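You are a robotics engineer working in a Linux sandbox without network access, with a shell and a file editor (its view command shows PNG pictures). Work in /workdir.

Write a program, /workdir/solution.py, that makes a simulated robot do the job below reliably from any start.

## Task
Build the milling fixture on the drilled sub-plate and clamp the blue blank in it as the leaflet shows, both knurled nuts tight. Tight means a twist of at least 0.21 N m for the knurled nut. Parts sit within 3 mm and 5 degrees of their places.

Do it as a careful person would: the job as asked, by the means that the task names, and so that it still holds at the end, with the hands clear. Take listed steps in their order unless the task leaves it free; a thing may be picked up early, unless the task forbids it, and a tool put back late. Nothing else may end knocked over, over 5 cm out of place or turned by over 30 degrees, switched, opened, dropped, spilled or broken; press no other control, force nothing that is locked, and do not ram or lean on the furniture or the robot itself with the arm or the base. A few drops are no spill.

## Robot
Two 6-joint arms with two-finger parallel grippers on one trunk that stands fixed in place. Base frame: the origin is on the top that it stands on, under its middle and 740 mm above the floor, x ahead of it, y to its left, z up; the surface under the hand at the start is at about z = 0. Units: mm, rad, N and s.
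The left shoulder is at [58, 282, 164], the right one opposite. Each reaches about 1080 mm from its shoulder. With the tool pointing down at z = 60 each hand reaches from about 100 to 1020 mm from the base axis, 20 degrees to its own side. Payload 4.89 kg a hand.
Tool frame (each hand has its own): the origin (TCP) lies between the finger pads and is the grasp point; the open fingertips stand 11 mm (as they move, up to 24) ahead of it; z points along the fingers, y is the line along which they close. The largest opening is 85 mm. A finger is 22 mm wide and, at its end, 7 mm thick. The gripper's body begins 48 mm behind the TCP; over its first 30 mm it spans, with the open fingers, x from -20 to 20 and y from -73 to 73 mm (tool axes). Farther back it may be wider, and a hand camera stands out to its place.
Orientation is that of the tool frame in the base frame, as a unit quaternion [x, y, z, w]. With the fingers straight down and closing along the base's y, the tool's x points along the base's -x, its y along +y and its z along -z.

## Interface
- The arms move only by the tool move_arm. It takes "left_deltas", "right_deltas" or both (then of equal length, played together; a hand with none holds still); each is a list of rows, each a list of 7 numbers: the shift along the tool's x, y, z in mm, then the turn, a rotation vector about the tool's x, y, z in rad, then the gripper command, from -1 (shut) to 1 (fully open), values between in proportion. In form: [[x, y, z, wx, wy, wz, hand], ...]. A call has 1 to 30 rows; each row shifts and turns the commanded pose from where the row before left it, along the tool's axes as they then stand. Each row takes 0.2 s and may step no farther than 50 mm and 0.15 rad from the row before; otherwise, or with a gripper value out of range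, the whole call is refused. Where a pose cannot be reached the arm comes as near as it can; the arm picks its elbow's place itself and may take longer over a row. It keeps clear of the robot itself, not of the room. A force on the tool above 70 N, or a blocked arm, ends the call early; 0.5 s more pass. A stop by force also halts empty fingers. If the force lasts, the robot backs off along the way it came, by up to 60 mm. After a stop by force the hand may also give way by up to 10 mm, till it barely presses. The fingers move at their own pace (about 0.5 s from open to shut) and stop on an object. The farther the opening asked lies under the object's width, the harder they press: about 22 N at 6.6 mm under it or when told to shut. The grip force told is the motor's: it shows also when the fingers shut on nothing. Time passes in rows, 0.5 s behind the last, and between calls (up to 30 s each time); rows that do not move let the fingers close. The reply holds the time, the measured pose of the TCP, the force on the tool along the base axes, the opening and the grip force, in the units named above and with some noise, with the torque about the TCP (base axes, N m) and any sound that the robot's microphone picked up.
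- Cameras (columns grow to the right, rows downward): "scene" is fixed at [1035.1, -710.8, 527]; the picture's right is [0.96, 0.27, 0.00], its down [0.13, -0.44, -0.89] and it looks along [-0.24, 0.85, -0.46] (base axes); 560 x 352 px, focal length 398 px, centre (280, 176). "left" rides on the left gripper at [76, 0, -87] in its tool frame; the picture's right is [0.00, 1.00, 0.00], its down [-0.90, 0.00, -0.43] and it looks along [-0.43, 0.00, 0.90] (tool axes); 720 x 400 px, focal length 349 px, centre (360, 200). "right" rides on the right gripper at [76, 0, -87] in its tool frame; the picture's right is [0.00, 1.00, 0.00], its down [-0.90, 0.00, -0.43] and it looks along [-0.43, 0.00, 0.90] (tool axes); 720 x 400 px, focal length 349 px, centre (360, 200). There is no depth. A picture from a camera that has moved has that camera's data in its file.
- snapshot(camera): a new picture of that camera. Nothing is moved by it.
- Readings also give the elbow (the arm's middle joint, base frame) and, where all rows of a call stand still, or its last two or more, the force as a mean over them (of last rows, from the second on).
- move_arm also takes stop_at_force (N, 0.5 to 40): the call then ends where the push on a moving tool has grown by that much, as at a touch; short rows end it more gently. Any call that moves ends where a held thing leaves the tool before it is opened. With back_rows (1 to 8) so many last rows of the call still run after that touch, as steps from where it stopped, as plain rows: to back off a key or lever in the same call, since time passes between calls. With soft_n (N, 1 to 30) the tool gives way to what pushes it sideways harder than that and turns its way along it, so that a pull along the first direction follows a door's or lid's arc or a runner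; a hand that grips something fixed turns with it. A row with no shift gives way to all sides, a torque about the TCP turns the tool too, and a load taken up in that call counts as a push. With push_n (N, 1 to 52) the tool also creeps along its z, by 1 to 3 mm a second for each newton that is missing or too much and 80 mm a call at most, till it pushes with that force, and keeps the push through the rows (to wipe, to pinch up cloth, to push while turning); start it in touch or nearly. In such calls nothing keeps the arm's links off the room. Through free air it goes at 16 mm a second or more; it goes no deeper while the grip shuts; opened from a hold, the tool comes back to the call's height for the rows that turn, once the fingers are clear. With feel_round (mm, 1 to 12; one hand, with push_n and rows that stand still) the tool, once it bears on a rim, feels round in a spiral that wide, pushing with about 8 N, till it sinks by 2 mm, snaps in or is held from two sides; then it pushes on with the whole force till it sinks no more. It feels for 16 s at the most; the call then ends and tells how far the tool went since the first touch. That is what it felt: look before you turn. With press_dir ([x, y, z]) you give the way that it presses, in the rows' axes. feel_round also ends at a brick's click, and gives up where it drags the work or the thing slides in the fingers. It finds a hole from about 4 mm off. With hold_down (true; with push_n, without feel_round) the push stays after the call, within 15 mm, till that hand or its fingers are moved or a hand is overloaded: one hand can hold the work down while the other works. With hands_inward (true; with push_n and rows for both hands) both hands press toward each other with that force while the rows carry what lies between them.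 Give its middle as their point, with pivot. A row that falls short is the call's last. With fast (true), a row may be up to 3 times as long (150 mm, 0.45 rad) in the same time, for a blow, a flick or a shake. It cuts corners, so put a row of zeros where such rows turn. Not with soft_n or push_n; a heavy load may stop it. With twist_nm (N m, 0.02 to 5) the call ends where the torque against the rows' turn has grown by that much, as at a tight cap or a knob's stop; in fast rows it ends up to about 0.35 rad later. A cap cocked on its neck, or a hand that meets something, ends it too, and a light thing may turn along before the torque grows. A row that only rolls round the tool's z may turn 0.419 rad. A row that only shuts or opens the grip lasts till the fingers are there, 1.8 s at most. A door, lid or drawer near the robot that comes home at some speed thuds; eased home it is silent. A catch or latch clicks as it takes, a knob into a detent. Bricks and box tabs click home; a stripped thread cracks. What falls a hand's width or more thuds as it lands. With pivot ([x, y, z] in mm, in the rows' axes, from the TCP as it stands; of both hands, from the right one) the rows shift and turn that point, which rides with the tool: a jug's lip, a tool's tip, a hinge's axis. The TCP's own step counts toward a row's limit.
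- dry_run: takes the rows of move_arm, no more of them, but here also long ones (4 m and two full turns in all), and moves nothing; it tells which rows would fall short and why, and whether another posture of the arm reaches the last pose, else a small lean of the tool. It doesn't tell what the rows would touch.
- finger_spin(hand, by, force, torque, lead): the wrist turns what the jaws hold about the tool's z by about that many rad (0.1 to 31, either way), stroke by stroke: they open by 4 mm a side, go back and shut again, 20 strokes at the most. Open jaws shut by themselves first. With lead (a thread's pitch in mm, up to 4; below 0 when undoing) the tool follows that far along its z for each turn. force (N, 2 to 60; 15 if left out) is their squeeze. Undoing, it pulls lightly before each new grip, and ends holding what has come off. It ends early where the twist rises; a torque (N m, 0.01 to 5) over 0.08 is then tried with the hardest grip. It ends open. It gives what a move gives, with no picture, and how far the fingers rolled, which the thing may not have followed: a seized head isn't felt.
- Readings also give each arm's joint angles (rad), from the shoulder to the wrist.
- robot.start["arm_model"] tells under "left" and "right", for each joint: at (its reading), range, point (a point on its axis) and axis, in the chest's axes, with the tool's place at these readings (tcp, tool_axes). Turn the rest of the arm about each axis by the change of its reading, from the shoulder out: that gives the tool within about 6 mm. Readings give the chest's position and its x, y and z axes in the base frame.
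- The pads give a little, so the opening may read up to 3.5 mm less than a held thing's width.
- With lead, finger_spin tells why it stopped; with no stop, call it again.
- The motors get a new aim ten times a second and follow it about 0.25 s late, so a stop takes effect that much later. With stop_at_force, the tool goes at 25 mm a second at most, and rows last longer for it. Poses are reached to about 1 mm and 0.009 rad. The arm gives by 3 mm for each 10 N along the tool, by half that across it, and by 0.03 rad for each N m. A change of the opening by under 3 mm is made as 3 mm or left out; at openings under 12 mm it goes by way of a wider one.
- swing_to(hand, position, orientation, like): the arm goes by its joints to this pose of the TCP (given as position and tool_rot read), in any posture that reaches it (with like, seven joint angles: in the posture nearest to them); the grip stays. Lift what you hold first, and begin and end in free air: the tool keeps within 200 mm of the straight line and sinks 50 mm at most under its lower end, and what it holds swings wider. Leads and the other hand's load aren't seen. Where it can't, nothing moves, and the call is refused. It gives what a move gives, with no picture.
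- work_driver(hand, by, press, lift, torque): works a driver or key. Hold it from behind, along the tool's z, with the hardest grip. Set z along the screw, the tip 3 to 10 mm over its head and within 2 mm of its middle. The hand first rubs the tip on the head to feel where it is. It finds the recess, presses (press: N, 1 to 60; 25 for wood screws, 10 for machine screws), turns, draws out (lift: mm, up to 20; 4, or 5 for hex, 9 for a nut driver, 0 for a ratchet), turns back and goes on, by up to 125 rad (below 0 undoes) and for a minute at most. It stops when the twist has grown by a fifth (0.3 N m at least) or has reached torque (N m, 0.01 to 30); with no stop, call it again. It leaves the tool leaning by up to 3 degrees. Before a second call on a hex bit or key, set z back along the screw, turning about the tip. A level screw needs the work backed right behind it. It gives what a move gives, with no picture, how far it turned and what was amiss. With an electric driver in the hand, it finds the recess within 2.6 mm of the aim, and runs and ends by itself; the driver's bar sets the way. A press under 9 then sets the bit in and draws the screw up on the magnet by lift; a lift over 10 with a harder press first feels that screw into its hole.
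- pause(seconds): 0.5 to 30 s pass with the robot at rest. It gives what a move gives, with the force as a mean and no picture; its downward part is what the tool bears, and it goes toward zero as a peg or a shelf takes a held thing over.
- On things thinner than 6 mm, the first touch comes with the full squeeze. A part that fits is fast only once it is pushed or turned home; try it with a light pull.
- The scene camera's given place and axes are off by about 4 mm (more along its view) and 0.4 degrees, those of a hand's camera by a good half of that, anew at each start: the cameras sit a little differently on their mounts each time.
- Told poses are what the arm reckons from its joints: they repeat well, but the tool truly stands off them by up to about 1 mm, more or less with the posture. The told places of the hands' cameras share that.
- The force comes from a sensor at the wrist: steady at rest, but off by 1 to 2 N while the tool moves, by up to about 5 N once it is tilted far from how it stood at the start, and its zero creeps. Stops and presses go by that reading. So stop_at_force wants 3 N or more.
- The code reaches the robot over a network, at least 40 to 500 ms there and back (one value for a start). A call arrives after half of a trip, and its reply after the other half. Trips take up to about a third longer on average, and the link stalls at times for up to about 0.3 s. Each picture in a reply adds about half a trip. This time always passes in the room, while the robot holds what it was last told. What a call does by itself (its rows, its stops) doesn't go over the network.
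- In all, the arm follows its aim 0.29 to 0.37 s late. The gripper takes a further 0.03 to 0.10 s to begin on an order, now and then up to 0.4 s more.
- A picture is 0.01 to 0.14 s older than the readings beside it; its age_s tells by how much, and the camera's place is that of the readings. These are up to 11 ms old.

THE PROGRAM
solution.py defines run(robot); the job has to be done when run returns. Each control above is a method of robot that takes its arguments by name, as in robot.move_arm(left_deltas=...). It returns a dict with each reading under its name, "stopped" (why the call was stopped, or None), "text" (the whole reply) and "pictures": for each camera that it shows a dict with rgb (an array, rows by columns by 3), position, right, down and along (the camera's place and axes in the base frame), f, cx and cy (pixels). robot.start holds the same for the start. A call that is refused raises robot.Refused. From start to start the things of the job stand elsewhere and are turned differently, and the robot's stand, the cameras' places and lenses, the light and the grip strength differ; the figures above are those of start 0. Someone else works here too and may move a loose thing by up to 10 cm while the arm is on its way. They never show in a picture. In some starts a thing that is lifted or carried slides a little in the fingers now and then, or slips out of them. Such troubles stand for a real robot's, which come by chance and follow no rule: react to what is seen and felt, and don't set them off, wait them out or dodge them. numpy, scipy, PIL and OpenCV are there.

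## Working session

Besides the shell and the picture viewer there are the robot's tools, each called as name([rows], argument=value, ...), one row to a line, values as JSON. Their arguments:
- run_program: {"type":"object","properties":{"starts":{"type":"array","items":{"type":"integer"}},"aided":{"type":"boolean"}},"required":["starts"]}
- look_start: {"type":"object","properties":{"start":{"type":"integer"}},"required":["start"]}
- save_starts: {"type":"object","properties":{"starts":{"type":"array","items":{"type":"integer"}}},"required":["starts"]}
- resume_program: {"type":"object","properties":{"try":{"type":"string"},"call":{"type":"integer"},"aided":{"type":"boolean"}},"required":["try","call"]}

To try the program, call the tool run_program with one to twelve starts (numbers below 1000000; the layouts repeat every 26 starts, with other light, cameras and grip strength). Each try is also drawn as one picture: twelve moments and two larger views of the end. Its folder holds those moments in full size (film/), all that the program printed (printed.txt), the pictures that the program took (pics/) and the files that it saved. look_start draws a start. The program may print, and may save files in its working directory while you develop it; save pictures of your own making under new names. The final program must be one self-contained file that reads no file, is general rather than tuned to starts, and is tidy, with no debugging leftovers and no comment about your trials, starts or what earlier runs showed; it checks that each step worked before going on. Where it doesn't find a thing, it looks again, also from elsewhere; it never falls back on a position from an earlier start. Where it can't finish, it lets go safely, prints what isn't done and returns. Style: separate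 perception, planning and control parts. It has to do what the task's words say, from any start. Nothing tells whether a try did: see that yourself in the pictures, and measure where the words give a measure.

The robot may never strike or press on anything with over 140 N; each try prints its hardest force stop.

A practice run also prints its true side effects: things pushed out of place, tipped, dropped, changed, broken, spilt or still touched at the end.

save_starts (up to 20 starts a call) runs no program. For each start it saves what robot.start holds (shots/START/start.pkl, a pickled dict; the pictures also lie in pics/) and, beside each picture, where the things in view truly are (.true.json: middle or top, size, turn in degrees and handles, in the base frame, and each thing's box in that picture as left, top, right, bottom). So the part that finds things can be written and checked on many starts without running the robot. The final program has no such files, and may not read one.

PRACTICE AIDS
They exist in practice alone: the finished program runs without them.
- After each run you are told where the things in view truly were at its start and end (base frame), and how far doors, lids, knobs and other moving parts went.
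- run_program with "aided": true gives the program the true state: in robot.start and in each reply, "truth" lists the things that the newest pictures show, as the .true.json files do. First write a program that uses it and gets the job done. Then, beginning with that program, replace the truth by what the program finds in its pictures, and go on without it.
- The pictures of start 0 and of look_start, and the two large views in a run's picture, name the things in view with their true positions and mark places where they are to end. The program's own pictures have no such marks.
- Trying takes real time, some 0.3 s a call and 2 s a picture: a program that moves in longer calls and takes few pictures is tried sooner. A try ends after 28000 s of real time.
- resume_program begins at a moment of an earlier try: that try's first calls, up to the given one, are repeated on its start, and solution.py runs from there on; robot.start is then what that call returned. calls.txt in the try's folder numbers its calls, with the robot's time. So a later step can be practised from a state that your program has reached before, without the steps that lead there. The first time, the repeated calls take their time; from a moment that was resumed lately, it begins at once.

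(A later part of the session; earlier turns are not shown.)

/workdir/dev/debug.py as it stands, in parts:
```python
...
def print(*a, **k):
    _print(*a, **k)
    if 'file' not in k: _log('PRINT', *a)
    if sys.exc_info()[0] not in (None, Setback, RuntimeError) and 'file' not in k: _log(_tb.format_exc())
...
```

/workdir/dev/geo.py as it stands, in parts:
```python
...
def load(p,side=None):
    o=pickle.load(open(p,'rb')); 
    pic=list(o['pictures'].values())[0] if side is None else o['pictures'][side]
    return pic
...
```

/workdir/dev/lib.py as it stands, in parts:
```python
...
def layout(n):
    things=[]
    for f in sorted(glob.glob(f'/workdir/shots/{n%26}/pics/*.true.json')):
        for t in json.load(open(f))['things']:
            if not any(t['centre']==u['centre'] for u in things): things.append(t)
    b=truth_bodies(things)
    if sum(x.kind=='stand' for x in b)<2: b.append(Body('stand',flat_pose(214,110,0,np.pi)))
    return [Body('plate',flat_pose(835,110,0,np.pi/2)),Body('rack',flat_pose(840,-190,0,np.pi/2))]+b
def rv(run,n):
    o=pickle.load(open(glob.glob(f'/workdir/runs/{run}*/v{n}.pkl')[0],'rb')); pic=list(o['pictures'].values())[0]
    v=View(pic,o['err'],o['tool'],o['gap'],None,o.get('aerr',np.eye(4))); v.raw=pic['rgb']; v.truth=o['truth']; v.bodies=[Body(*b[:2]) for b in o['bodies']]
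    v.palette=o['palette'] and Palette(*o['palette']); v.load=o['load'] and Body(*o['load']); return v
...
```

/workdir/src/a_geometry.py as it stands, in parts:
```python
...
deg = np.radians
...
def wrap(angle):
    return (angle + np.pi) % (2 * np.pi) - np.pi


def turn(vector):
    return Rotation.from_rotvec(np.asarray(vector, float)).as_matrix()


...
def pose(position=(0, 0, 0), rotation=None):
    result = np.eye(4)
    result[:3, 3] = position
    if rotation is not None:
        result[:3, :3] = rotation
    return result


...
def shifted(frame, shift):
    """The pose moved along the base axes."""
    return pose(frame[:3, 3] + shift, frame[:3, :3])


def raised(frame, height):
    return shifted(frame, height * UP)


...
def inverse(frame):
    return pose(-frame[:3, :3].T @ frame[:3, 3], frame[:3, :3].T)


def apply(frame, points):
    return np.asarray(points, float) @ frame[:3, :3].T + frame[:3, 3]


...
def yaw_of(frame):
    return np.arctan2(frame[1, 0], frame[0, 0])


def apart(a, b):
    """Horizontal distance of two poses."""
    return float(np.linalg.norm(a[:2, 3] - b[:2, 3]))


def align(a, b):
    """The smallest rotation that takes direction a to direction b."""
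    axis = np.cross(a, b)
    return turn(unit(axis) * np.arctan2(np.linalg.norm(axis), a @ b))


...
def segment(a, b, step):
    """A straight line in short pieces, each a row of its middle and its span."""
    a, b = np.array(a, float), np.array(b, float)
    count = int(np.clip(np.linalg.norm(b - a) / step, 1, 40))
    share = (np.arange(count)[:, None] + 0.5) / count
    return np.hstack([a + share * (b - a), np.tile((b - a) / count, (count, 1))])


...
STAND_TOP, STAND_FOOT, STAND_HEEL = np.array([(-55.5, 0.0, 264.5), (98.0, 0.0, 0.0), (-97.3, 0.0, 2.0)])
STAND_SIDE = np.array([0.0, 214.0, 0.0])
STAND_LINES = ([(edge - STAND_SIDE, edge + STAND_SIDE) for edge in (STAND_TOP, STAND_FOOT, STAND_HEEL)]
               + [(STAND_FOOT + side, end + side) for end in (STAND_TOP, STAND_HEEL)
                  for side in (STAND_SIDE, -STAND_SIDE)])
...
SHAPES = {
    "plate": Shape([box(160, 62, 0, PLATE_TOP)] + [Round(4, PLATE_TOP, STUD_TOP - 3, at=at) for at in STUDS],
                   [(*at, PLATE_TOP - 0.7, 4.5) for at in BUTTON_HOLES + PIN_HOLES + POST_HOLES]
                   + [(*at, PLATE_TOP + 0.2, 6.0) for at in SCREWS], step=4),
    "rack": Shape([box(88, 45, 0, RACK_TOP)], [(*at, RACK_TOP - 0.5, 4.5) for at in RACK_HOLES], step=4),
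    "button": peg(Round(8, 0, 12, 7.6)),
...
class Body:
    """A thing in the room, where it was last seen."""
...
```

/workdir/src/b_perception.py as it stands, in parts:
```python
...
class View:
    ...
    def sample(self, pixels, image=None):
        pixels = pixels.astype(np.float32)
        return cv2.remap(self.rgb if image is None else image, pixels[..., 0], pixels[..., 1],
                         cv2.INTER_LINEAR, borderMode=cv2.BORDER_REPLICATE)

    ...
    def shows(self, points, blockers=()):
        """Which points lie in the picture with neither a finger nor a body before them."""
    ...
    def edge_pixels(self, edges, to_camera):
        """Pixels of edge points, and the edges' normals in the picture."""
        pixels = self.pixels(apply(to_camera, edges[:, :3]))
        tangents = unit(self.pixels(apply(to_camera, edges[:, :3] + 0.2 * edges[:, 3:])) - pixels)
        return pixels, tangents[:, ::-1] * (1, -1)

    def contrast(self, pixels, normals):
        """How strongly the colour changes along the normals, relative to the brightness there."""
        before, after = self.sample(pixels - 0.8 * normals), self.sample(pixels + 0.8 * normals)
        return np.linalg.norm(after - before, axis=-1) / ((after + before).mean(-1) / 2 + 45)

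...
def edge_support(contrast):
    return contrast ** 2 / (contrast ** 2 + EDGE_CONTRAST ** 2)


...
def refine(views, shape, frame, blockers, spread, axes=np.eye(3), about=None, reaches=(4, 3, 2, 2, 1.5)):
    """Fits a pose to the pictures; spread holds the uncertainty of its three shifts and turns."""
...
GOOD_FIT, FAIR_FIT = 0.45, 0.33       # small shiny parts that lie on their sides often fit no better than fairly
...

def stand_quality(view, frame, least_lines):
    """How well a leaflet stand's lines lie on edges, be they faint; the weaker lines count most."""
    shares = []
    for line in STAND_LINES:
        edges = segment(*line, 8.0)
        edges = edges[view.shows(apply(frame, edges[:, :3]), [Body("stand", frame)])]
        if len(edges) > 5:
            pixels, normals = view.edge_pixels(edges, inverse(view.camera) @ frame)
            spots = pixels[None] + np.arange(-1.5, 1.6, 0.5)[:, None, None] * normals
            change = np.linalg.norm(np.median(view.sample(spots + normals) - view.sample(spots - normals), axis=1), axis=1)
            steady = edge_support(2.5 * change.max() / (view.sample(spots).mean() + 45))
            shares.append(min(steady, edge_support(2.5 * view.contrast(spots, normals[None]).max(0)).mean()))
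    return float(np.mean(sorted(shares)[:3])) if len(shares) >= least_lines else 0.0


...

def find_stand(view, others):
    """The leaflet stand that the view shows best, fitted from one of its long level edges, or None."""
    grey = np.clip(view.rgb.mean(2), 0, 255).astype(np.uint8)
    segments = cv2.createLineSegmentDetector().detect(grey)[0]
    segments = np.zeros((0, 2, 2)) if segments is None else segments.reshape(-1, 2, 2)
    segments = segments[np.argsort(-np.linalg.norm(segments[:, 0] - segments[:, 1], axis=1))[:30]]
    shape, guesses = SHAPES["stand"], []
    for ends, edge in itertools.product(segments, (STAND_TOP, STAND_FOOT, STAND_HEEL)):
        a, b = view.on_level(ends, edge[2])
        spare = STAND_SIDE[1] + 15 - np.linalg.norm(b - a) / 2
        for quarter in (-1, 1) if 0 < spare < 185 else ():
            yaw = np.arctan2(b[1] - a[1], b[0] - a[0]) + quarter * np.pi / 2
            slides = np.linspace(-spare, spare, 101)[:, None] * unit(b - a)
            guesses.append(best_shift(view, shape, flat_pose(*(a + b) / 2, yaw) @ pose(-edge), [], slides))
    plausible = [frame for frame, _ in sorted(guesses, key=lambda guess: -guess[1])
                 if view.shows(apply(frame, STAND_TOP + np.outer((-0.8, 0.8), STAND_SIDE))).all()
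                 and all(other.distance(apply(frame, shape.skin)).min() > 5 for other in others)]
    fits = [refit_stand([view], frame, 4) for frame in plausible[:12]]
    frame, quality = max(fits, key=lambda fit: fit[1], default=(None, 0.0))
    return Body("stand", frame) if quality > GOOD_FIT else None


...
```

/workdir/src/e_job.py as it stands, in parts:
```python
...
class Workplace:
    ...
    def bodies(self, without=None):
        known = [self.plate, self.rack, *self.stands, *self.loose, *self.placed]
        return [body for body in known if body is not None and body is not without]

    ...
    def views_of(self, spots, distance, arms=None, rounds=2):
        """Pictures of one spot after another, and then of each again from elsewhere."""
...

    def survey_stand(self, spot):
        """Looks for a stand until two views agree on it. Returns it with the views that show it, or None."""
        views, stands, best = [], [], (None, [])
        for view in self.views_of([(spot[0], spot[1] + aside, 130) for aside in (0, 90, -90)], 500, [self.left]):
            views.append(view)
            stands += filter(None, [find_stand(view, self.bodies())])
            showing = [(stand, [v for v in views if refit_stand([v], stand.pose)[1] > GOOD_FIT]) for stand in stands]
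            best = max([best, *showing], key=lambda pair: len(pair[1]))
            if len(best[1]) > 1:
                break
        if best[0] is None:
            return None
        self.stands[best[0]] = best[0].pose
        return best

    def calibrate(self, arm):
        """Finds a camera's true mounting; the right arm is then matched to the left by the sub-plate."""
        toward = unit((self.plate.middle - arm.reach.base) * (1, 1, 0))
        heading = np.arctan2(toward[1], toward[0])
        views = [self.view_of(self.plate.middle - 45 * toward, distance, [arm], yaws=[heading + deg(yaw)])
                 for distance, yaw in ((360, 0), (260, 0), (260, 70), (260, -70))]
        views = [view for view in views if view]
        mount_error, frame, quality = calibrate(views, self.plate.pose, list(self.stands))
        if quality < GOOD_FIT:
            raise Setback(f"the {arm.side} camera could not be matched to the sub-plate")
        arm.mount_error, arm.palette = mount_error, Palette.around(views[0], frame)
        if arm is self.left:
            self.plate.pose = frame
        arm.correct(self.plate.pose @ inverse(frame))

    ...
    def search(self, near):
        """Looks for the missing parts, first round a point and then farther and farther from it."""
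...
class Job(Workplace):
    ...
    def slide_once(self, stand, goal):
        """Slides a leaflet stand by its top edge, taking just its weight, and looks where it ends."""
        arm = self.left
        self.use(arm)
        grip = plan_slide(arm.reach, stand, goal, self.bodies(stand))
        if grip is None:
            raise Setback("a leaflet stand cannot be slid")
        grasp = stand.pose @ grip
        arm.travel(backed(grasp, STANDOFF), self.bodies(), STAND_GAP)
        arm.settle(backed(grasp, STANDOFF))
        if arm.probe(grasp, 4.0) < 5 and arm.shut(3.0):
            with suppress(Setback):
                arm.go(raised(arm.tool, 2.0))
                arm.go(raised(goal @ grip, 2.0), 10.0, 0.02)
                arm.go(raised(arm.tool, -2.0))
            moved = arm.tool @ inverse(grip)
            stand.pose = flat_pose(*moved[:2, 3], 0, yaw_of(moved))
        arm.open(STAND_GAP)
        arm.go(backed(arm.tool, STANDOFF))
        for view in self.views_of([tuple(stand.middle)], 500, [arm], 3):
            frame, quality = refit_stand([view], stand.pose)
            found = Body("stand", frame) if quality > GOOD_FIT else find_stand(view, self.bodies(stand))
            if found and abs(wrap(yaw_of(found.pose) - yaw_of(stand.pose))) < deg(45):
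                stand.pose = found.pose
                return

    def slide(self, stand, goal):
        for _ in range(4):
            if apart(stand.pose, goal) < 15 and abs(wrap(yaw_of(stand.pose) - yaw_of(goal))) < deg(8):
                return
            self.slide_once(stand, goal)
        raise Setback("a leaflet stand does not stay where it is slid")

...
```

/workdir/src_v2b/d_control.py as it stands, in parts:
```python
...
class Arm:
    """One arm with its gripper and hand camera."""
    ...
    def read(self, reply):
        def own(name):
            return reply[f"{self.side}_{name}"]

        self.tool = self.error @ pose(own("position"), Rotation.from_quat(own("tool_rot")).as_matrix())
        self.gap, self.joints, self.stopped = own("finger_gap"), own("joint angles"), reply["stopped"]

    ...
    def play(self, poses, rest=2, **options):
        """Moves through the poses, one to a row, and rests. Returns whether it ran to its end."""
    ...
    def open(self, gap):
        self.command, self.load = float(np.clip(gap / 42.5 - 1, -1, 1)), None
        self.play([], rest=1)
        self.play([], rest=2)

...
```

```bash
cd /workdir && export OMP_NUM_THREADS=1 && python3 - <<'E'
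def sub(f,a,b,n=1):
    s=open(f).read(); assert s.count(a)>=1,(f,a); open(f,'w').write(s.replace(a,b,n))
B='src/b_perception.py'
s=open(B).read(); i,j=s.index('def stand_quality'),s.index('def find_stand')
s=s[:i]+'''def line_support(view, stand, a, b):
    """How well a line of a stand lies on an edge, be it faint; None if the view shows little of it."""
    edges = segment(a, b, np.linalg.norm(b - a) / 40)
    edges = edges[view.shows(apply(stand.pose, edges[:, :3]), [stand])]
    if len(edges) < 7:
        return None
    pixels, normals = view.edge_pixels(edges, inverse(view.camera) @ stand.pose)
    spots = pixels[None] + np.arange(-1.5, 1.6, 0.5)[:, None, None] * normals
    change = np.median(view.sample(spots + normals) - view.sample(spots - normals), axis=1)
    steady = edge_support(2.5 * np.linalg.norm(change, axis=1).max() / (view.sample(spots).mean() + 45))
    return float(min(steady, edge_support(2.5 * view.contrast(spots, normals[None]).max(0)).mean()))


def stand_quality(view, frame, least_lines):
    """How well the weakest of a stand's lines lie on edges, and whether its top edge ends where it should."""
    stand = Body("stand", frame)
    lines = [share for share in (line_support(view, stand, *line) for line in STAND_LINES) if share is not None]
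    ends = [[line_support(view, stand, *(STAND_TOP + side * np.outer(span, STAND_SIDE)))
             for span in ((0.75, 0.93), (1.07, 1.25))] for side in (-1, 1)]
    ends = [within - beyond for within, beyond in ends if None not in (within, beyond)]
    view.ends = ends
    if len(lines) < least_lines or not ends:
        return 0.0
    return float(np.mean(sorted(lines)[:3]) * np.clip(0.4 + 1.5 * np.mean(ends), 0, 1))


def refit_stand(views, frame, least_lines=3):
    """Fits a stand that is about at this pose. Returns its pose and the fit's quality in the worst view."""
    for _ in range(2):
        frame = refine(views, SHAPES["stand"], frame, [], (8, 8, 0.05, 0, 0, 0.03), reaches=(5, 4, 3, 2))[0]
    return frame, min(stand_quality(view, frame, least_lines) for view in views)


'''+s[j:]
open(B,'w').write(s)
E
cat > /tmp/a.py <<'E'
exec(open('/workdir/dev/lib.py').read())
import re,os
for run in sorted(glob.glob('/workdir/runs/02[456]_*'))[int(sys.argv[1])::2]:
    if not os.path.exists(run+'/log.txt'): continue
    log=open(run+'/log.txt').read(); name=os.path.basename(run)
    true=[b for b in layout(int(name.split('start')[1])) if b.kind=='stand']
    for n in map(int,re.findall(r'find_stand v(\d+)',log)):
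        if n>9: continue
        v=rv(name,n); found=find_stand(v,v.bodies)
        e=min((apart(found.pose,b.pose)+100*abs(wrap(yaw_of(found.pose)-yaw_of(b.pose))) for b in true)) if found else -1
        out=f'{name[9:]} v{n} found{e:.0f}'
        for b in true:
            if v.shows(apply(b.pose,STAND_TOP+np.outer((-0.8,0.8),STAND_SIDE))).all() and all(apart(b.pose,o.pose)>60 for o in v.bodies):
                f,q=refit_stand([v],b.pose); ends=np.round(v.ends,1).tolist(); wrong=[0]
                for d in (-145,-70,-40,40,70,145):
                    g,qq=refit_stand([v],b.pose@pose((0,d,0))); 
                    if apart(g,f)>25: wrong.append(qq)
                out+=f' | {int(b.pose[0,3])} q{q:.2f} {ends} wrong {max(wrong):.2f}'
        print(out,flush=True)
E
(python3 /tmp/a.py 0 > /tmp/o0.txt & python3 /tmp/a.py 1 > /tmp/o1.txt; wait); cat /tmp/o0.txt /tmp/o1.txt > /tmp/o.txt; wc -l /tmp/o.txt; grep -E "found(-1|1[5-9]|[2-9][0-9]|[0-9]{3})|q0\.[0-4]|wrong 0\.[4-9]" /tmp/o.txt
```

```text
92 /tmp/o.txt
131 v5 found3 | 214 q0.66 [1.0, 0.0] wrong 0.51
133 v3 found-1
133 v5 found7 | 214 q0.66 [0.9, 0.6] wrong 0.46
135 v3 found-1
135 v5 found8 | 214 q0.76 [1.0, 0.1] wrong 0.63
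137 v2 found2 | 620 q0.99 [0.9, 0.2] wrong 0.47
137 v3 found-1
137 v5 found3 | 214 q0.89 [1.0, 0.0] wrong 0.45
139 v3 found-1
139 v4 found5 | 214 q0.65 [0.6] wrong 0.43
139 v5 found7 | 214 q0.63 [1.0, 0.0] wrong 0.48
142 v3 found-1
142 v5 found16 | 214 q0.65 [1.0, 0.1] wrong 0.44
85 v2 found4 | 620 q0.99 [0.9, 0.6] wrong 0.45
107 v3 found52 | 214 q0.02 [0.0, -0.0] wrong 0.08
111 v2 found9 | 620 q0.84 [0.7, 0.6] wrong 0.47
111 v3 found12 | 214 q0.46 [1.0, 0.8] wrong 0.19
116 v3 found19 | 214 q0.48 [0.9, 0.8] wrong 0.23
132 v3 found-1
132 v5 found8 | 214 q0.72 [0.9, 0.1] wrong 0.49
134 v3 found-1
134 v5 found5 | 214 q0.84 [1.0, 0.0] wrong 0.47
136 v3 found-1
136 v4 found9 | 214 q0.62 [0.8] wrong 0.57
136 v5 found11 | 214 q0.65 [0.9, 0.0] wrong 0.58
138 v3 found4 | 580 q0.98 [0.8, 0.8] wrong 0.55
138 v5 found7 | 214 q0.88 [0.9, 0.0] wrong 0.64
140 v4 found4 | 214 q0.68 [0.5] wrong 0.51
140 v5 found4 | 214 q0.64 [1.0, 0.1] wrong 0.44
```

```bash
cd /workdir && export OMP_NUM_THREADS=1 && python3 - <<'E'
def sub(f,a,b,n=1):
    s=open(f).read(); assert s.count(a)>=1,(f,a); open(f,'w').write(s.replace(a,b,n))
B,J='src/b_perception.py','src/e_job.py'
sub(B,'    view.ends = ends\n','')
sub(B,'''    """The leaflet stand that the view shows best, fitted from one of its long level edges, or None."""''','''    """The pose of the leaflet stand that the view shows best, from its long level edges, and the fit's quality."""''')
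sub(B,'''    frame, quality = max(fits, key=lambda fit: fit[1], default=(None, 0.0))
    return Body("stand", frame) if quality > GOOD_FIT else None
''','''    return max(fits, key=lambda fit: fit[1], default=(None, 0.0))
''')
s=open(J).read(); i,j=s.index('    def survey_stand'),s.index('    def calibrate')
s=s[:i]+'''    def survey_stand(self, spot):
        """Looks for a stand until two views agree on it. Returns it with the views that show it, or None."""
        sightings, agreed = [], []
        for view in self.views_of([(spot[0], spot[1] + aside, 130) for aside in (0, 90, -90)], 500, [self.left]):
            frame, quality = find_stand(view, self.bodies())
            if quality > GOOD_FIT:
                sightings.append((quality, frame, view))
                agreed = [sighting for sighting in sightings if is_near(sighting[1], frame, 30, deg(10))]
                if len(agreed) > 1:
                    break
        if not sightings:
            return None
        agreed = sorted(agreed if len(agreed) > 1 else sightings, key=lambda sighting: -sighting[0])[:len(agreed)]
        stand = Body("stand", agreed[0][1])
        self.stands[stand] = stand.pose
        return stand, [view for _, _, view in agreed]

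'''+s[j:]
open(J,'w').write(s)
sub(J,'''            found = Body("stand", frame) if quality > GOOD_FIT else find_stand(view, self.bodies(stand))
            if found and abs(wrap(yaw_of(found.pose) - yaw_of(stand.pose))) < deg(45):
                stand.pose = found.pose
                return
''','''            if quality < GOOD_FIT:
                frame, quality = find_stand(view, self.bodies(stand))
            if quality > GOOD_FIT and is_near(frame, stand.pose, 400, deg(45)):
                stand.pose = frame
                return
''')
sub(J,'''            if apart(stand.pose, goal) < 15 and abs(wrap(yaw_of(stand.pose) - yaw_of(goal))) < deg(8):''','''            if is_near(stand.pose, goal, 15, deg(8)):''')
sub('src/a_geometry.py','''def align(a, b):''','''def is_near(a, b, distance, angle):
    """Whether two level poses differ by less than a distance and a turn."""
    return apart(a, b) < distance and abs(wrap(yaw_of(a) - yaw_of(b))) < angle


def align(a, b):''')
E
cat > /tmp/a.py <<'E'
exec(open('/workdir/dev/lib.py').read())
import re,os
v=rv('025_start107',3); print([(t['centre'],t['yaw']) for t in v.truth if 'leaflet' in t['name']]); f,q=find_stand(v,v.bodies); print(f[:3,3],np.degrees(yaw_of(f)),q, [(b.kind,b.pose[:3,3]) for b in v.bodies]); print([(b.pose[:3,3],np.degrees(yaw_of(b.pose))) for b in layout(107) if b.kind=='stand'])
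# views after slides
for run in sorted(glob.glob('/workdir/runs/02[56]_*')):
    if not os.path.exists(run+'/log.txt'): continue
    name=os.path.basename(run); out=[]
    for p in glob.glob(run+'/v*.pkl'):
        n=int(re.search(r'v(\d+)\.pkl',p).group(1))
        if n<16: continue
        o=pickle.load(open(p,'rb'))
        if o['tool'][2,3]<380 or o['gap']<80: continue
        v=rv(name,n)
        for b in v.bodies:
            if b.kind=='stand' and abs(np.linalg.norm(v.eye-b.middle)-500)<4:
                f,q=refit_stand([v],b.pose); t=[t['centre'] for t in v.truth if 'leaflet' in t['name'] and abs(t['centre'][0]-b.pose[0,3])<80]
                out.append(f"{int(b.pose[0,3])}:q{q:.2f},d{apart(f,b.pose):.0f}"+(f",e{np.linalg.norm(t[0][:2]-f[:2,3]):.0f}" if t else ''))
    print(name[9:],*out)
E
python3 /tmp/a.py
```

```text
[([246.0, 124.0, 133.0], -99.0)]
[245.76 129.15  -0.  ] 171.55683079474318 0.9102608561515808 [('plate', array([832.68, 114.53,   0.  ])), ('stand', array([571.74,   8.93,  -0.  ]))]
[(array([574.,   6.,   0.]), np.float64(-18.0)), (array([214., 110.,   0.]), np.float64(-180.0))]
104 548:q0.00,d6,e2 211:q0.68,d2,e2
105 214:q0.66,d5,e5 565:q1.00,d3,e2 215:q0.67,d2,e2 566:q1.00,d3,e2
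106 216:q0.71,d4,e5 552:q1.00,d2,e2 551:q0.00,d1,e4 215:q0.60,d1,e5
107
108 212:q0.75,d2,e3 212:q0.93,d7,e3 551:q0.99,d5,e2 550:q0.99,d1,e2
109
110 212:q0.70,d3,e2 514:q0.99,d4,e1 211:q0.92,d5,e2 514:q0.98,d4,e2
111 620:q1.00,d2,e3 212:q0.57,d3,e13
112 580:q0.99,d4,e1 212:q0.60,d6,e4 214:q0.69,d5,e2 580:q0.99,d3,e2
113 542:q0.99,d3,e3 212:q0.83,d2,e1 542:q0.99,d5,e2 212:q0.96,d5,e3
114
116 551:q0.99,d5,e2 549:q0.00,d5,e2 209:q0.65,d4,e14 211:q0.56,d3,e13
131 214:q0.69,d3,e11 563:q1.00,d2,e2
132 552:q0.00,d3,e2 211:q0.67,d2,e4 549:q0.99,d1 210:q0.59,d5,e13
133 212:q0.82,d0,e3 212:q0.90,d1,e3 212:q0.01,d3 572:q1.00,d4,e2 572:q0.99,d3,e3 212:q0.00,d8 212:q0.00,d4
134
135 574:q0.99,d2,e2 574:q0.99,d2,e0 214:q0.76,d4,e2 214:q0.78,d4,e2
136 213:q0.62,d5,e16
137 620:q1.00,d2,e2 211:q0.65,d2,e3 213:q0.78,d2,e1 618:q0.00,d2,e2
138 216:q0.69,d1,e3 581:q1.00,d4,e2 578:q1.00,d5,e2 212:q0.85,d6,e3
139 214:q0.76,d6,e2
140 625:q0.99,d11,e1 624:q0.99,d4,e1 214:q0.78,d3,e2 624:q0.95,d4,e2 213:q0.88,d2,e2 212:q0.87,d4,e2 626:q0.99,d2,e2 212:q0.75,d3,e2
142 213:q0.74,d5,e2 213:q0.62,d2,e5 550:q0.00,d3,e3 551:q0.99,d5,e1
```

```bash
cd /workdir && W=260 dev/lg 025_start107 1,8; cat runs/025_start107/calls.txt | head -14 | cut -c1-200; grep -l "leant\|touched\|struck" runs/02[3456]_*/log.txt; python3 - <<'E'
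import pickle,glob
for n in (1,2,3):
    o=pickle.load(open(f'/workdir/runs/025_start107/v{n}.pkl','rb')); print(n,o['tool'][:3,3].round(),[(t['centre'],t['yaw']) for t in o['truth'] if 'leaflet' in t['name']])
E
```

```text
[2 11] swing_to {'hand': 'left', 'position': [199.8, 600.0, 600.1], 'orientation': [0, 1, 0, 0], 'like': [0, 0, 0, 1.5, 1.5, 1.5707963267948966, 0]} [199.5, 600.2, 599.8] f [0.7, -0.1, 0.0] tq [0.03, 0.09, -0.01] gap 85.2
[7 23] find_plate => [832.7 114.5 0. ]y90.2 
[10 27] find_stand v2 (plate[832.7 114.5 0. ]y90.2) => stand[571.7 8.9 -0. ]y-17.6 
[13 32] find_stand v3 (plate[832.7 114.5 0. ]y90.2 stand[571.7 8.9 -0. ]y-17.6) => stand[245.8 129.1 -0. ]y171.6 
[25 54] calibrate => ([-2.9 1.8 1. ]y-0.1t0.3 [837.1 110.2 0. ]y90.2 0.78) 1.0s
[28 60] find_loose => ((0.86 blank[1006. 89.6 0. ]y79.0) (0.79 strap[735.7 387.9 -0. ]y-74.9) (0.70 strap[798.5 421. -0. ]y-82.1) (0.82 washer[868.4 331. 0. ]y26.6)) 
[31 65] find_loose => ((0.83 blank[1006.4 89.5 -0. ]y79.0) (0.81 strap[799.4 420.3 -0. ]y-82.3) (0.88 washer[869.2 330.9 0. ]y120.0) (0.73 nut[962.1 250.6 -0. ]y120.0) (0.88 washer[939.5 317.5 0. ]y120.0) (0.78 nut[972.9 430.4 -0. ]y120.0)) 
[44 93] calibrate => ([-1.9 -4.6 3. ]y0.1 [835.5 110.7 0. ]y90.0 0.80) 
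1 3.5 s move_arm
2 10.9 s swing_to
3 14.4 s move_arm
4 17.0 s move_arm
5 22.2 s move_arm
6 23.3 s move_arm
7 23.6 s snapshot
8 25.9 s move_arm
9 27.1 s move_arm
10 27.4 s snapshot
11 31.0 s move_arm
12 32.1 s move_arm
13 32.5 s snapshot
14 37.6 s move_arm
runs/026_start133/log.txt
1 [652. 109. 477.] [([574.0, 6.0, 133.0], 72.0)]
2 [525.  90. 527.] []
3 [279. 110. 523.] [([246.0, 124.0, 133.0], -99.0)]
```

```bash
cd /workdir && cat > solution.py <<'E'
def run(robot):
    print(robot.start['left_position'], robot.start['left_joint angles'], robot.start['left_elbow'], robot.start['right_position'], robot.start['right_joint angles'])
    o = robot.snapshot(camera='scene')
    print([(t['centre'], t['yaw']) for t in o['truth'] if 'leaflet' in t['name']])
E
ls runs/025_start107/film | head -3; python3 - <<'E'
import pickle
E
```

```text
00_0s.png
01_17s.png
02_22s.png
```

resume_program(try="025_start107", call=1, aided=true)

```text
start 107: the program ran to its end; ended at 4 s after 1 calls; force stops 0; side effects: none; picture: runs/027_start107/film.png
truly, at the start (base frame, mm): heel post middle [815.0, -256.0, 34.0], turned -180.0 degrees; heel post middle [815.0, -212.0, 34.0], turned -180.0 degrees; locating pin middle [815.0, -168.0, 26.0], turned -180.0 degrees; locating pin middle [815.0, -124.0, 26.0], turned -180.0 degrees; rest button middle [865.0, -256.0, 18.0], turned -180.0 degrees; rest button middle [865.0, -212.0, 18.0], turned -180.0 degrees; rest button middle [865.0, -168.0, 18.0], turned -180.0 degrees; milling blank middle [1003.0, 89.0, 12.0], turned 79.0 degrees; strap clamp middle [734.0, 387.0, 6.0], turned 105.0 degrees; thick washer middle [867.0, 330.0, 4.0], turned -165.0 degrees; strap clamp middle [797.0, 420.0, 6.0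], turned 97.0 degrees; thick washer middle [937.0, 317.0, 4.0], turned 176.0 degrees; knurled nut middle [959.0, 250.0, 9.0], turned -144.0 degrees; knurled nut middle [971.0, 429.0, 9.0], turned -178.0 degrees; calculator middle [500.0, 580.0, 10.0], turned 76.0 degrees; leaflet middle [574.0, 6.0, 133.0], turned 72.0 degrees
truly, at the end (base frame, mm): heel post middle [815.0, -256.0, 34.0], turned -180.0 degrees; heel post middle [815.0, -212.0, 34.0], turned -180.0 degrees; locating pin middle [815.0, -168.0, 26.0], turned -180.0 degrees; locating pin middle [815.0, -124.0, 26.0], turned -180.0 degrees; rest button middle [865.0, -256.0, 18.0], turned -180.0 degrees; rest button middle [865.0, -212.0, 18.0], turned -180.0 degrees; rest button middle [865.0, -168.0, 18.0], turned -180.0 degrees; milling blank middle [1003.0, 89.0, 12.0], turned 79.0 degrees; strap clamp middle [734.0, 387.0, 6.0], turned 105.0 degrees; thick washer middle [867.0, 330.0, 4.0], turned -165.0 degrees; strap clamp middle [797.0, 420.0, 6.0], turned 97.0 degrees; thick washer middle [937.0, 317.0, 4.0], turned 176.0 degrees; knurled nut middle [959.0, 250.0, 9.0], turned -144.0 degrees; knurled nut middle [971.0, 429.0, 9.0], turned -178.0 degrees; leaflet middle [574.0, 6.0, 133.0], turned 72.0 degrees
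[491.3, 722.0, 450.4] [2.789, -1.011, 0.0, 0.319, -0.688, 1.571, 2.787] [395.0, 550.8, 390.0] [653.6, -282.1, 310.0] [0.007, 0.244, 0.0, 1.388, 1.634, 1.571, 0.007]
[([574.0, 6.0, 133.0], 72.0)]
```

resume_program(try="025_start107", call=2, aided=true)

```text
start 107: the program ran to its end; ended at 11 s after 1 calls; force stops 0; side effects: none; picture: runs/028_start107/film.png
truly, at the start (base frame, mm): heel post middle [815.0, -256.0, 34.0], turned -180.0 degrees; heel post middle [815.0, -212.0, 34.0], turned -180.0 degrees; locating pin middle [815.0, -168.0, 26.0], turned -180.0 degrees; locating pin middle [815.0, -124.0, 26.0], turned -180.0 degrees; rest button middle [865.0, -256.0, 18.0], turned -180.0 degrees; rest button middle [865.0, -212.0, 18.0], turned -180.0 degrees; rest button middle [865.0, -168.0, 18.0], turned -180.0 degrees; milling blank middle [1003.0, 89.0, 12.0], turned 79.0 degrees; strap clamp middle [734.0, 387.0, 6.0], turned 105.0 degrees; thick washer middle [867.0, 330.0, 4.0], turned -165.0 degrees; strap clamp middle [797.0, 420.0, 6.0], turned 97.0 degrees; thick washer middle [937.0, 317.0, 4.0], turned 176.0 degrees; knurled nut middle [959.0, 250.0, 9.0], turned -144.0 degrees; knurled nut middle [971.0, 429.0, 9.0], turned -178.0 degrees; calculator middle [500.0, 580.0, 10.0], turned 76.0 degrees; leaflet middle [574.0, 6.0, 133.0], turned 72.0 degrees
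truly, at the end (base frame, mm): heel post middle [815.0, -256.0, 34.0], turned -180.0 degrees; heel post middle [815.0, -212.0, 34.0], turned -180.0 degrees; locating pin middle [815.0, -168.0, 26.0], turned -180.0 degrees; locating pin middle [815.0, -124.0, 26.0], turned -180.0 degrees; rest button middle [865.0, -256.0, 18.0], turned -180.0 degrees; rest button middle [865.0, -212.0, 18.0], turned -180.0 degrees; rest button middle [865.0, -168.0, 18.0], turned -180.0 degrees; milling blank middle [1003.0, 89.0, 12.0], turned 79.0 degrees; strap clamp middle [734.0, 387.0, 6.0], turned 105.0 degrees; thick washer middle [867.0, 330.0, 4.0], turned -165.0 degrees; strap clamp middle [797.0, 420.0, 6.0], turned 97.0 degrees; thick washer middle [937.0, 317.0, 4.0], turned 176.0 degrees; knurled nut middle [959.0, 250.0, 9.0], turned -144.0 degrees; knurled nut middle [971.0, 429.0, 9.0], turned -178.0 degrees; leaflet middle [574.0, 6.0, 133.0], turned 72.0 degrees
[199.9, 600.0, 600.0] [-1.543, -0.433, 0.0, 1.162, 0.731, 1.569, -1.543] [62.0, 241.8, 550.0] [653.6, -282.0, 310.0] [0.007, 0.244, 0.0, 1.388, 1.634, 1.571, 0.007]
[([574.0, 6.0, 133.0], 72.0)]
```

```bash
cd /workdir && grep -c swing_to runs/*/calls.txt | grep -v ":0"; ls runs | wc -l; python3 - <<'E'
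import pickle,glob
for f in sorted(glob.glob('/workdir/shots/*/start.pkl')):
    s=pickle.load(open(f,'rb')); print(f.split('/')[-2],s['left_position'],s['left_joint angles'],s['right_position'],s['right_joint angles'][0],s['chest position'])
s=pickle.load(open('/workdir/shots/0/start.pkl','rb')); print(s['arm_model']['left']['range'], s['arm_model']['left']['point'])
E
cat > solution.py <<'E'
def run(robot):
    o = robot.snapshot(camera='left')
    print([(t['centre'], t['yaw']) for t in o['truth'] if 'leaflet' in t['name']])
E
```

```text
runs/006_start34/calls.txt:1
runs/020_start29/calls.txt:1
runs/020_start34/calls.txt:1
runs/025_start107/calls.txt:1
runs/028_start107/calls.txt:1
83
0 [544.7, 280.3, 378.8] [0.012, -0.01, 0.0, 1.499, 1.489, 1.571, 0.012] [653.2, -282.2, 271.4] 0.007 [-0.1, 0.1, 164.1]
1 [613.7, 330.1, 304.3] [-0.08, 0.129, 0.0, 1.543, 1.67, 1.571, -0.08] [653.3, -281.9, 303.8] 0.007 [-0.1, 0.2, 164.0]
10 [610.9, 269.4, 305.9] [0.03, 0.154, 0.0, 1.51, 1.663, 1.571, 0.03] [653.0, -282.0, 305.4] 0.007 [-0.0, 0.0, 164.2]
12 [492.8, 268.6, 335.5] [0.04, -0.124, 0.0, 1.716, 1.588, 1.571, 0.038] [653.3, -281.9, 271.6] 0.007 [0.2, 0.1, 164.1]
2 [576.8, 264.2, 340.2] [0.042, 0.072, 0.0, 1.513, 1.588, 1.569, 0.044] [653.6, -282.0, 271.9] 0.007 [-0.0, 0.1, 164.0]
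3 [528.3, 188.5, 337.6] [0.201, 0.03, 0.0, 1.564, 1.595, 1.571, 0.199] [653.3, -282.2, 271.7] 0.007 [0.1, -0.1, 163.8]
4 [512.8, 226.8, 353.0] [0.127, -0.044, 0.0, 1.597, 1.555, 1.571, 0.126] [653.2, -282.0, 271.5] 0.007 [0.0, 0.0, 164.2]
5 [523.2, 202.7, 374.4] [0.175, 0.007, 0.0, 1.494, 1.501, 1.571, 0.173] [653.3, -282.1, 271.8] 0.007 [-0.1, -0.1, 164.1]
6 [520.2, 210.1, 310.3] [0.159, -0.007, 0.0, 1.672, 1.667, 1.569, 0.161] [653.2, -282.7, 309.4] 0.005 [-0.1, 0.0, 164.2]
7 [601.9, 299.4, 306.4] [-0.024, 0.113, 0.0, 1.553, 1.669, 1.571, -0.024] [653.3, -281.3, 306.0] 0.007 [0.0, 0.1, 163.8]
8 [524.6, 199.1, 345.1] [0.18, 0.01, 0.0, 1.566, 1.576, 1.571, 0.182] [653.7, -281.9, 271.6] 0.007 [-0.1, -0.0, 164.2]
9 [511.9, 230.0, 351.3] [0.12, -0.049, 0.0, 1.607, 1.559, 1.569, 0.12] [653.4, -281.5, 271.9] 0.007 [-0.0, -0.0, 164.0]
[[-2.96706, 2.96706], [-1.65806, 1.95477], [0.0, 0.0], [0.03491, 2.86234], [-1.15192, 4.76475], [-2.96706, 2.96706], [-3.05433, 3.05433]] [[60.0, 420.0, 0.0], [58.4, 282.0, 0.0], [58.4, 282.0, 0.0], [55.6, 413.1, 425.0], [446.3, 408.4, 456.9], [444.8, 281.4, 456.9], [544.8, 280.3, 356.9]]
```

resume_program(try="025_start107", call=2, aided=true)

```text
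start 107: the program ran to its end; ended at 11 s after 1 calls; force stops 0; side effects: none; picture: runs/029_start107/film.png
truly, at the start (base frame, mm): heel post middle [815.0, -256.0, 34.0], turned -180.0 degrees; heel post middle [815.0, -212.0, 34.0], turned -180.0 degrees; locating pin middle [815.0, -168.0, 26.0], turned -180.0 degrees; locating pin middle [815.0, -124.0, 26.0], turned -180.0 degrees; rest button middle [865.0, -256.0, 18.0], turned -180.0 degrees; rest button middle [865.0, -212.0, 18.0], turned -180.0 degrees; rest button middle [865.0, -168.0, 18.0], turned -180.0 degrees; milling blank middle [1003.0, 89.0, 12.0], turned 79.0 degrees; strap clamp middle [734.0, 387.0, 6.0], turned 105.0 degrees; thick washer middle [867.0, 330.0, 4.0], turned -165.0 degrees; strap clamp middle [797.0, 420.0, 6.0], turned 97.0 degrees; thick washer middle [937.0, 317.0, 4.0], turned 176.0 degrees; knurled nut middle [959.0, 250.0, 9.0], turned -144.0 degrees; knurled nut middle [971.0, 429.0, 9.0], turned -178.0 degrees; calculator middle [500.0, 580.0, 10.0], turned 76.0 degrees; leaflet middle [574.0, 6.0, 133.0], turned 72.0 degrees
truly, at the end (base frame, mm): heel post middle [815.0, -256.0, 34.0], turned -180.0 degrees; heel post middle [815.0, -212.0, 34.0], turned -180.0 degrees; locating pin middle [815.0, -168.0, 26.0], turned -180.0 degrees; locating pin middle [815.0, -124.0, 26.0], turned -180.0 degrees; rest button middle [865.0, -256.0, 18.0], turned -180.0 degrees; rest button middle [865.0, -212.0, 18.0], turned -180.0 degrees; rest button middle [865.0, -168.0, 18.0], turned -180.0 degrees; milling blank middle [1003.0, 89.0, 12.0], turned 79.0 degrees; strap clamp middle [734.0, 387.0, 6.0], turned 105.0 degrees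; thick washer middle [867.0, 330.0, 4.0], turned -165.0 degrees; strap clamp middle [797.0, 420.0, 6.0], turned 97.0 degrees; thick washer middle [937.0, 317.0, 4.0], turned 176.0 degrees; knurled nut middle [959.0, 250.0, 9.0], turned -144.0 degrees; knurled nut middle [971.0, 429.0, 9.0], turned -178.0 degrees; leaflet middle [574.0, 6.0, 133.0], turned 72.0 degrees
[([574.0, 6.0, 133.0], 72.0)]
```

```bash
cd /workdir && ls runs/025_start107/film runs/029_start107/film runs/029_start107/pics; python3 - <<'E'
import cv2,glob,numpy as np
fs=sorted(glob.glob('/workdir/runs/025_start107/film/*.png'))[:3]+sorted(glob.glob('/workdir/runs/029_start107/pics/*.png'))[-1:]
ims=[cv2.resize(cv2.imread(f),(700,420)) for f in fs]
cv2.imwrite('/workdir/pics/m.png',np.vstack([np.hstack(ims[:2]),np.hstack(ims[2:])]))
E
```

```text
runs/025_start107/film:
00_0s.png
01_17s.png
02_22s.png
03_32s.png
04_43s.png
05_48s.png
06_59s.png
07_65s.png
08_77s.png
09_92s.png
10_98s.png
11_103s.png

runs/029_start107/film:
00_0s.png
01_0s.png
02_0s.png
03_11s.png
04_11s.png
05_11s.png
06_11s.png
07_11s.png
08_11s.png
09_11s.png
10_11s.png
11_11s.png

runs/029_start107/pics:
004_left.json
004_left.png
```

View /workdir/pics/m.png

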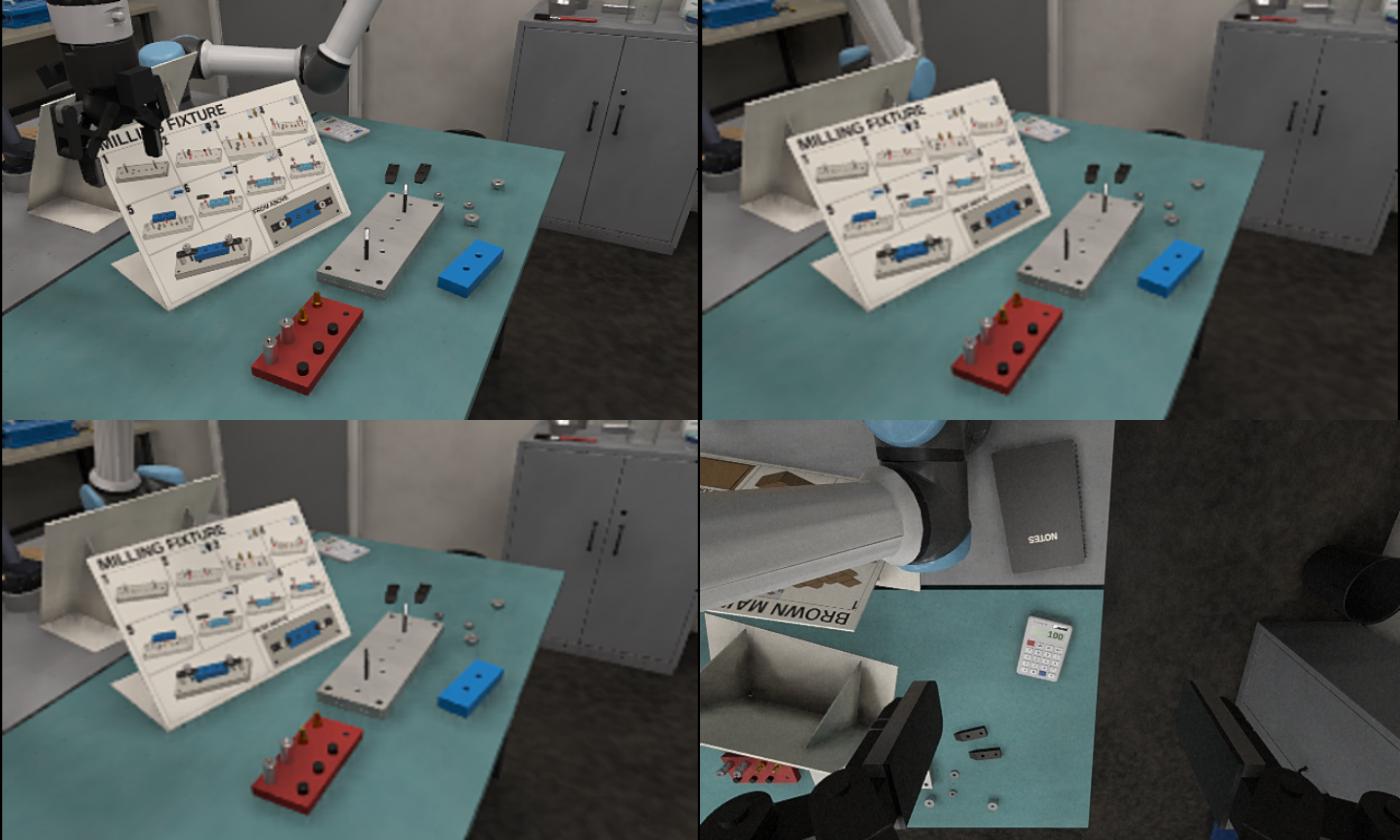

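```bash
cd /workdir && cat src/a_geometry.py src/b_perception.py src/c_planning.py src/d_control.py > solution.py && cat >> solution.py <<'E'

def run(robot):
    np.set_printoptions(precision=2, suppress=True)
    arm = Arm(robot, 'left')
    def swing(p, like):
        try:
            o = robot.swing_to(hand='left', position=[float(v) for v in p], orientation=[0, 1, 0, 0], like=like); arm.read(o)
            print('OK', p, o['left_joint angles'], o['t'], o['stopped']); return True
        except robot.Refused as e:
            print('no', p, str(e)[:150]); return False
    done = False
    for first in (None, (300, 680, 600), (150, 620, 650), (60, 600, 700), (-40, 560, 700)):
        if first:
            a = arm.tool
            arm.play([shifted(a, s * (np.array(first) - a[:3, 3])) for s in np.linspace(0, 1, 15)[1:]]); print('at', arm.tool[:3, 3], arm.joints, arm.stopped)
        for p in ((550, 400, 500), (300, 330, 650), (200, 300, 700), (130, 280, 700)):
            if swing(p, [0, 0, 0, 1.5, 1.5, 1.571, 0]): done = True; break
        if done: break
    a = arm.tool
    arm.play([shifted(a, s * (np.array((280, 110, 560)) - a[:3, 3])) for s in np.linspace(0, 1, 15)[1:]]); print('at', arm.tool[:3, 3], arm.joints, arm.stopped)
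    o = robot.snapshot(camera='left')
    print([(t['centre'], t['yaw']) for t in o['truth'] if 'leaflet' in t['name']])
E
```

```text
(no output)
```

resume_program(try="025_start107", call=1, aided=true)

```text
start 107: the program crashed; ended at 4 s after 0 calls; force stops 0; side effects: none; picture: runs/030_start107/film.png
truly, at the start (base frame, mm): heel post middle [815.0, -256.0, 34.0], turned -180.0 degrees; heel post middle [815.0, -212.0, 34.0], turned -180.0 degrees; locating pin middle [815.0, -168.0, 26.0], turned -180.0 degrees; locating pin middle [815.0, -124.0, 26.0], turned -180.0 degrees; rest button middle [865.0, -256.0, 18.0], turned -180.0 degrees; rest button middle [865.0, -212.0, 18.0], turned -180.0 degrees; rest button middle [865.0, -168.0, 18.0], turned -180.0 degrees; milling blank middle [1003.0, 89.0, 12.0], turned 79.0 degrees; strap clamp middle [734.0, 387.0, 6.0], turned 105.0 degrees; thick washer middle [867.0, 330.0, 4.0], turned -165.0 degrees; strap clamp middle [797.0, 420.0, 6.0], turned 97.0 degrees; thick washer middle [937.0, 317.0, 4.0], turned 176.0 degrees; knurled nut middle [959.0, 250.0, 9.0], turned -144.0 degrees; knurled nut middle [971.0, 429.0, 9.0], turned -178.0 degrees; calculator middle [500.0, 580.0, 10.0], turned 76.0 degrees; leaflet middle [574.0, 6.0, 133.0], turned 72.0 degrees
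truly, at the end (base frame, mm): heel post middle [815.0, -256.0, 34.0], turned -180.0 degrees; heel post middle [815.0, -212.0, 34.0], turned -180.0 degrees; locating pin middle [815.0, -168.0, 26.0], turned -180.0 degrees; locating pin middle [815.0, -124.0, 26.0], turned -180.0 degrees; rest button middle [865.0, -256.0, 18.0], turned -180.0 degrees; rest button middle [865.0, -212.0, 18.0], turned -180.0 degrees; rest button middle [865.0, -168.0, 18.0], turned -180.0 degrees; milling blank middle [1003.0, 89.0, 12.0], turned 79.0 degrees; strap clamp middle [734.0, 387.0, 6.0], turned 105.0 degrees; thick washer middle [867.0, 330.0, 4.0], turned -165.0 degrees; strap clamp middle [797.0, 420.0, 6.0], turned 97.0 degrees; thick washer middle [937.0, 317.0, 4.0], turned 176.0 degrees; knurled nut middle [959.0, 250.0, 9.0], turned -144.0 degrees; knurled nut middle [971.0, 429.0, 9.0], turned -178.0 degrees; leaflet middle [574.0, 6.0, 133.0], turned 72.0 degrees
Traceback (most recent call last):
  File "solution.py", line 1551, in run
    arm = Arm(robot, 'left')
  File "solution.py", line 1429, in __init__
    self.mount = inverse(self.tool) @ View(robot.start["pictures"][side]).told
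                                           ~~~~~~~~~~~~~~~~~~~~~~~^^^^^^
KeyError: 'left'
```

```bash
cd /workdir && python3 - <<'E'
s=open('solution.py').read()
s=s.replace("    done = False\n","    done = False; print('start', arm.tool[:3,3], arm.joints)\n    arm.play([raised(arm.tool, h) for h in np.linspace(0, max(0.0, 450 - arm.height), 12)[1:]])\n")
open('solution.py','w').write(s)
E
```

```text
(no output)
```

run_program(starts=[107,34], aided=true)

```text
start 107: the program ran to its end; ended at 14 s after 5 calls; force stops 0; side effects: none; picture: runs/031_start107/film.png
truly, at the start (base frame, mm): heel post middle [815.0, -256.0, 34.0], turned -180.0 degrees; heel post middle [815.0, -212.0, 34.0], turned -180.0 degrees; locating pin middle [815.0, -168.0, 26.0], turned -180.0 degrees; locating pin middle [815.0, -124.0, 26.0], turned -180.0 degrees; rest button middle [865.0, -256.0, 18.0], turned -180.0 degrees; rest button middle [865.0, -212.0, 18.0], turned -180.0 degrees; rest button middle [865.0, -168.0, 18.0], turned -180.0 degrees; milling blank middle [1003.0, 89.0, 12.0], turned 79.0 degrees; strap clamp middle [734.0, 387.0, 6.0], turned 105.0 degrees; thick washer middle [867.0, 330.0, 4.0], turned -165.0 degrees; strap clamp middle [797.0, 420.0, 6.0], turned 97.0 degrees; thick washer middle [937.0, 317.0, 4.0], turned 176.0 degrees; knurled nut middle [959.0, 250.0, 9.0], turned -144.0 degrees; knurled nut middle [971.0, 429.0, 9.0], turned -178.0 degrees; calculator middle [500.0, 580.0, 10.0], turned 76.0 degrees; leaflet middle [574.0, 6.0, 133.0], turned 72.0 degrees
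truly, at the end (base frame, mm): heel post middle [815.0, -256.0, 34.0], turned -180.0 degrees; heel post middle [815.0, -212.0, 34.0], turned -180.0 degrees; locating pin middle [815.0, -168.0, 26.0], turned -180.0 degrees; locating pin middle [815.0, -124.0, 26.0], turned -180.0 degrees; rest button middle [865.0, -256.0, 18.0], turned -180.0 degrees; rest button middle [865.0, -212.0, 18.0], turned -180.0 degrees; rest button middle [865.0, -168.0, 18.0], turned -180.0 degrees; milling blank middle [1003.0, 89.0, 12.0], turned 79.0 degrees; strap clamp middle [734.0, 387.0, 6.0], turned 105.0 degrees; thick washer middle [867.0, 330.0, 4.0], turned -165.0 degrees; strap clamp middle [797.0, 420.0, 6.0], turned 97.0 degrees; thick washer middle [937.0, 317.0, 4.0], turned 176.0 degrees; knurled nut middle [959.0, 250.0, 9.0], turned -144.0 degrees; knurled nut middle [971.0, 429.0, 9.0], turned -178.0 degrees; leaflet middle [574.0, 6.0, 133.0], turned 72.0 degrees
start [491.9 721.9 254.7] [2.789, -1.6, 0.0, 1.108, -0.49, 1.571, 2.789]
no (550, 400, 500) it found no way there; nothing moved
OK (300, 330, 650) [-0.19, -0.269, 0.0, 0.895, 0.63, 1.573, -0.194] 9.6 None
at [280.4 108.6 561.8] [0.599, -0.159, 0.0, 1.134, 0.977, 1.573, 0.595] None
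[([574.0, 6.0, 133.0], 72.0)]

start 34: the program ran to its end; ended at 14 s after 5 calls; force stops 0; side effects: none; picture: runs/031_start34/film.png
truly, at the start (base frame, mm): heel post middle [815.0, -256.0, 34.0], turned -180.0 degrees; heel post middle [815.0, -212.0, 34.0], turned -180.0 degrees; locating pin middle [815.0, -168.0, 26.0], turned -180.0 degrees; locating pin middle [815.0, -124.0, 26.0], turned -180.0 degrees; rest button middle [865.0, -256.0, 18.0], turned -180.0 degrees; rest button middle [865.0, -212.0, 18.0], turned -180.0 degrees; rest button middle [865.0, -168.0, 18.0], turned -180.0 degrees; milling blank middle [1001.0, 38.0, 12.0], turned 80.0 degrees; strap clamp middle [740.0, 361.0, 6.0], turned 75.0 degrees; thick washer middle [886.0, 357.0, 4.0], turned -150.0 degrees; strap clamp middle [823.0, 364.0, 6.0], turned 78.0 degrees; thick washer middle [941.0, 423.0, 4.0], turned 165.0 degrees; knurled nut middle [942.0, 314.0, 9.0], turned -177.0 degrees; knurled nut middle [988.0, 400.0, 9.0], turned -177.0 degrees; calculator middle [500.0, 580.0, 10.0], turned 76.0 degrees; notebook middle [220.0, 580.0, 7.0], turned -82.0 degrees
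truly, at the end (base frame, mm): heel post middle [815.0, -256.0, 34.0], turned -180.0 degrees; heel post middle [815.0, -212.0, 34.0], turned -180.0 degrees; locating pin middle [815.0, -168.0, 26.0], turned -180.0 degrees; locating pin middle [815.0, -124.0, 26.0], turned -180.0 degrees; rest button middle [865.0, -256.0, 18.0], turned -180.0 degrees; rest button middle [865.0, -212.0, 18.0], turned -180.0 degrees; rest button middle [865.0, -168.0, 18.0], turned -180.0 degrees; milling blank middle [1001.0, 38.0, 12.0], turned 80.0 degrees; strap clamp middle [740.0, 361.0, 6.0], turned 75.0 degrees; thick washer middle [886.0, 357.0, 4.0], turned -150.0 degrees; strap clamp middle [823.0, 364.0, 6.0], turned 78.0 degrees; thick washer middle [941.0, 423.0, 4.0], turned 165.0 degrees; knurled nut middle [942.0, 314.0, 9.0], turned -177.0 degrees; knurled nut middle [988.0, 400.0, 9.0], turned -177.0 degrees
start [463.2 733.2 254.8] [2.745, -1.621, 0.0, 1.176, -0.443, 1.573, 2.745]
no (550, 400, 500) it found no way there; nothing moved
OK (300, 330, 650) [-0.194, -0.265, 0.0, 0.89, 0.627, 1.569, -0.192] 9.6 None
at [278.8 109.9 558.9] [0.595, -0.169, 0.0, 1.152, 0.986, 1.571, 0.597] None
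[]
```

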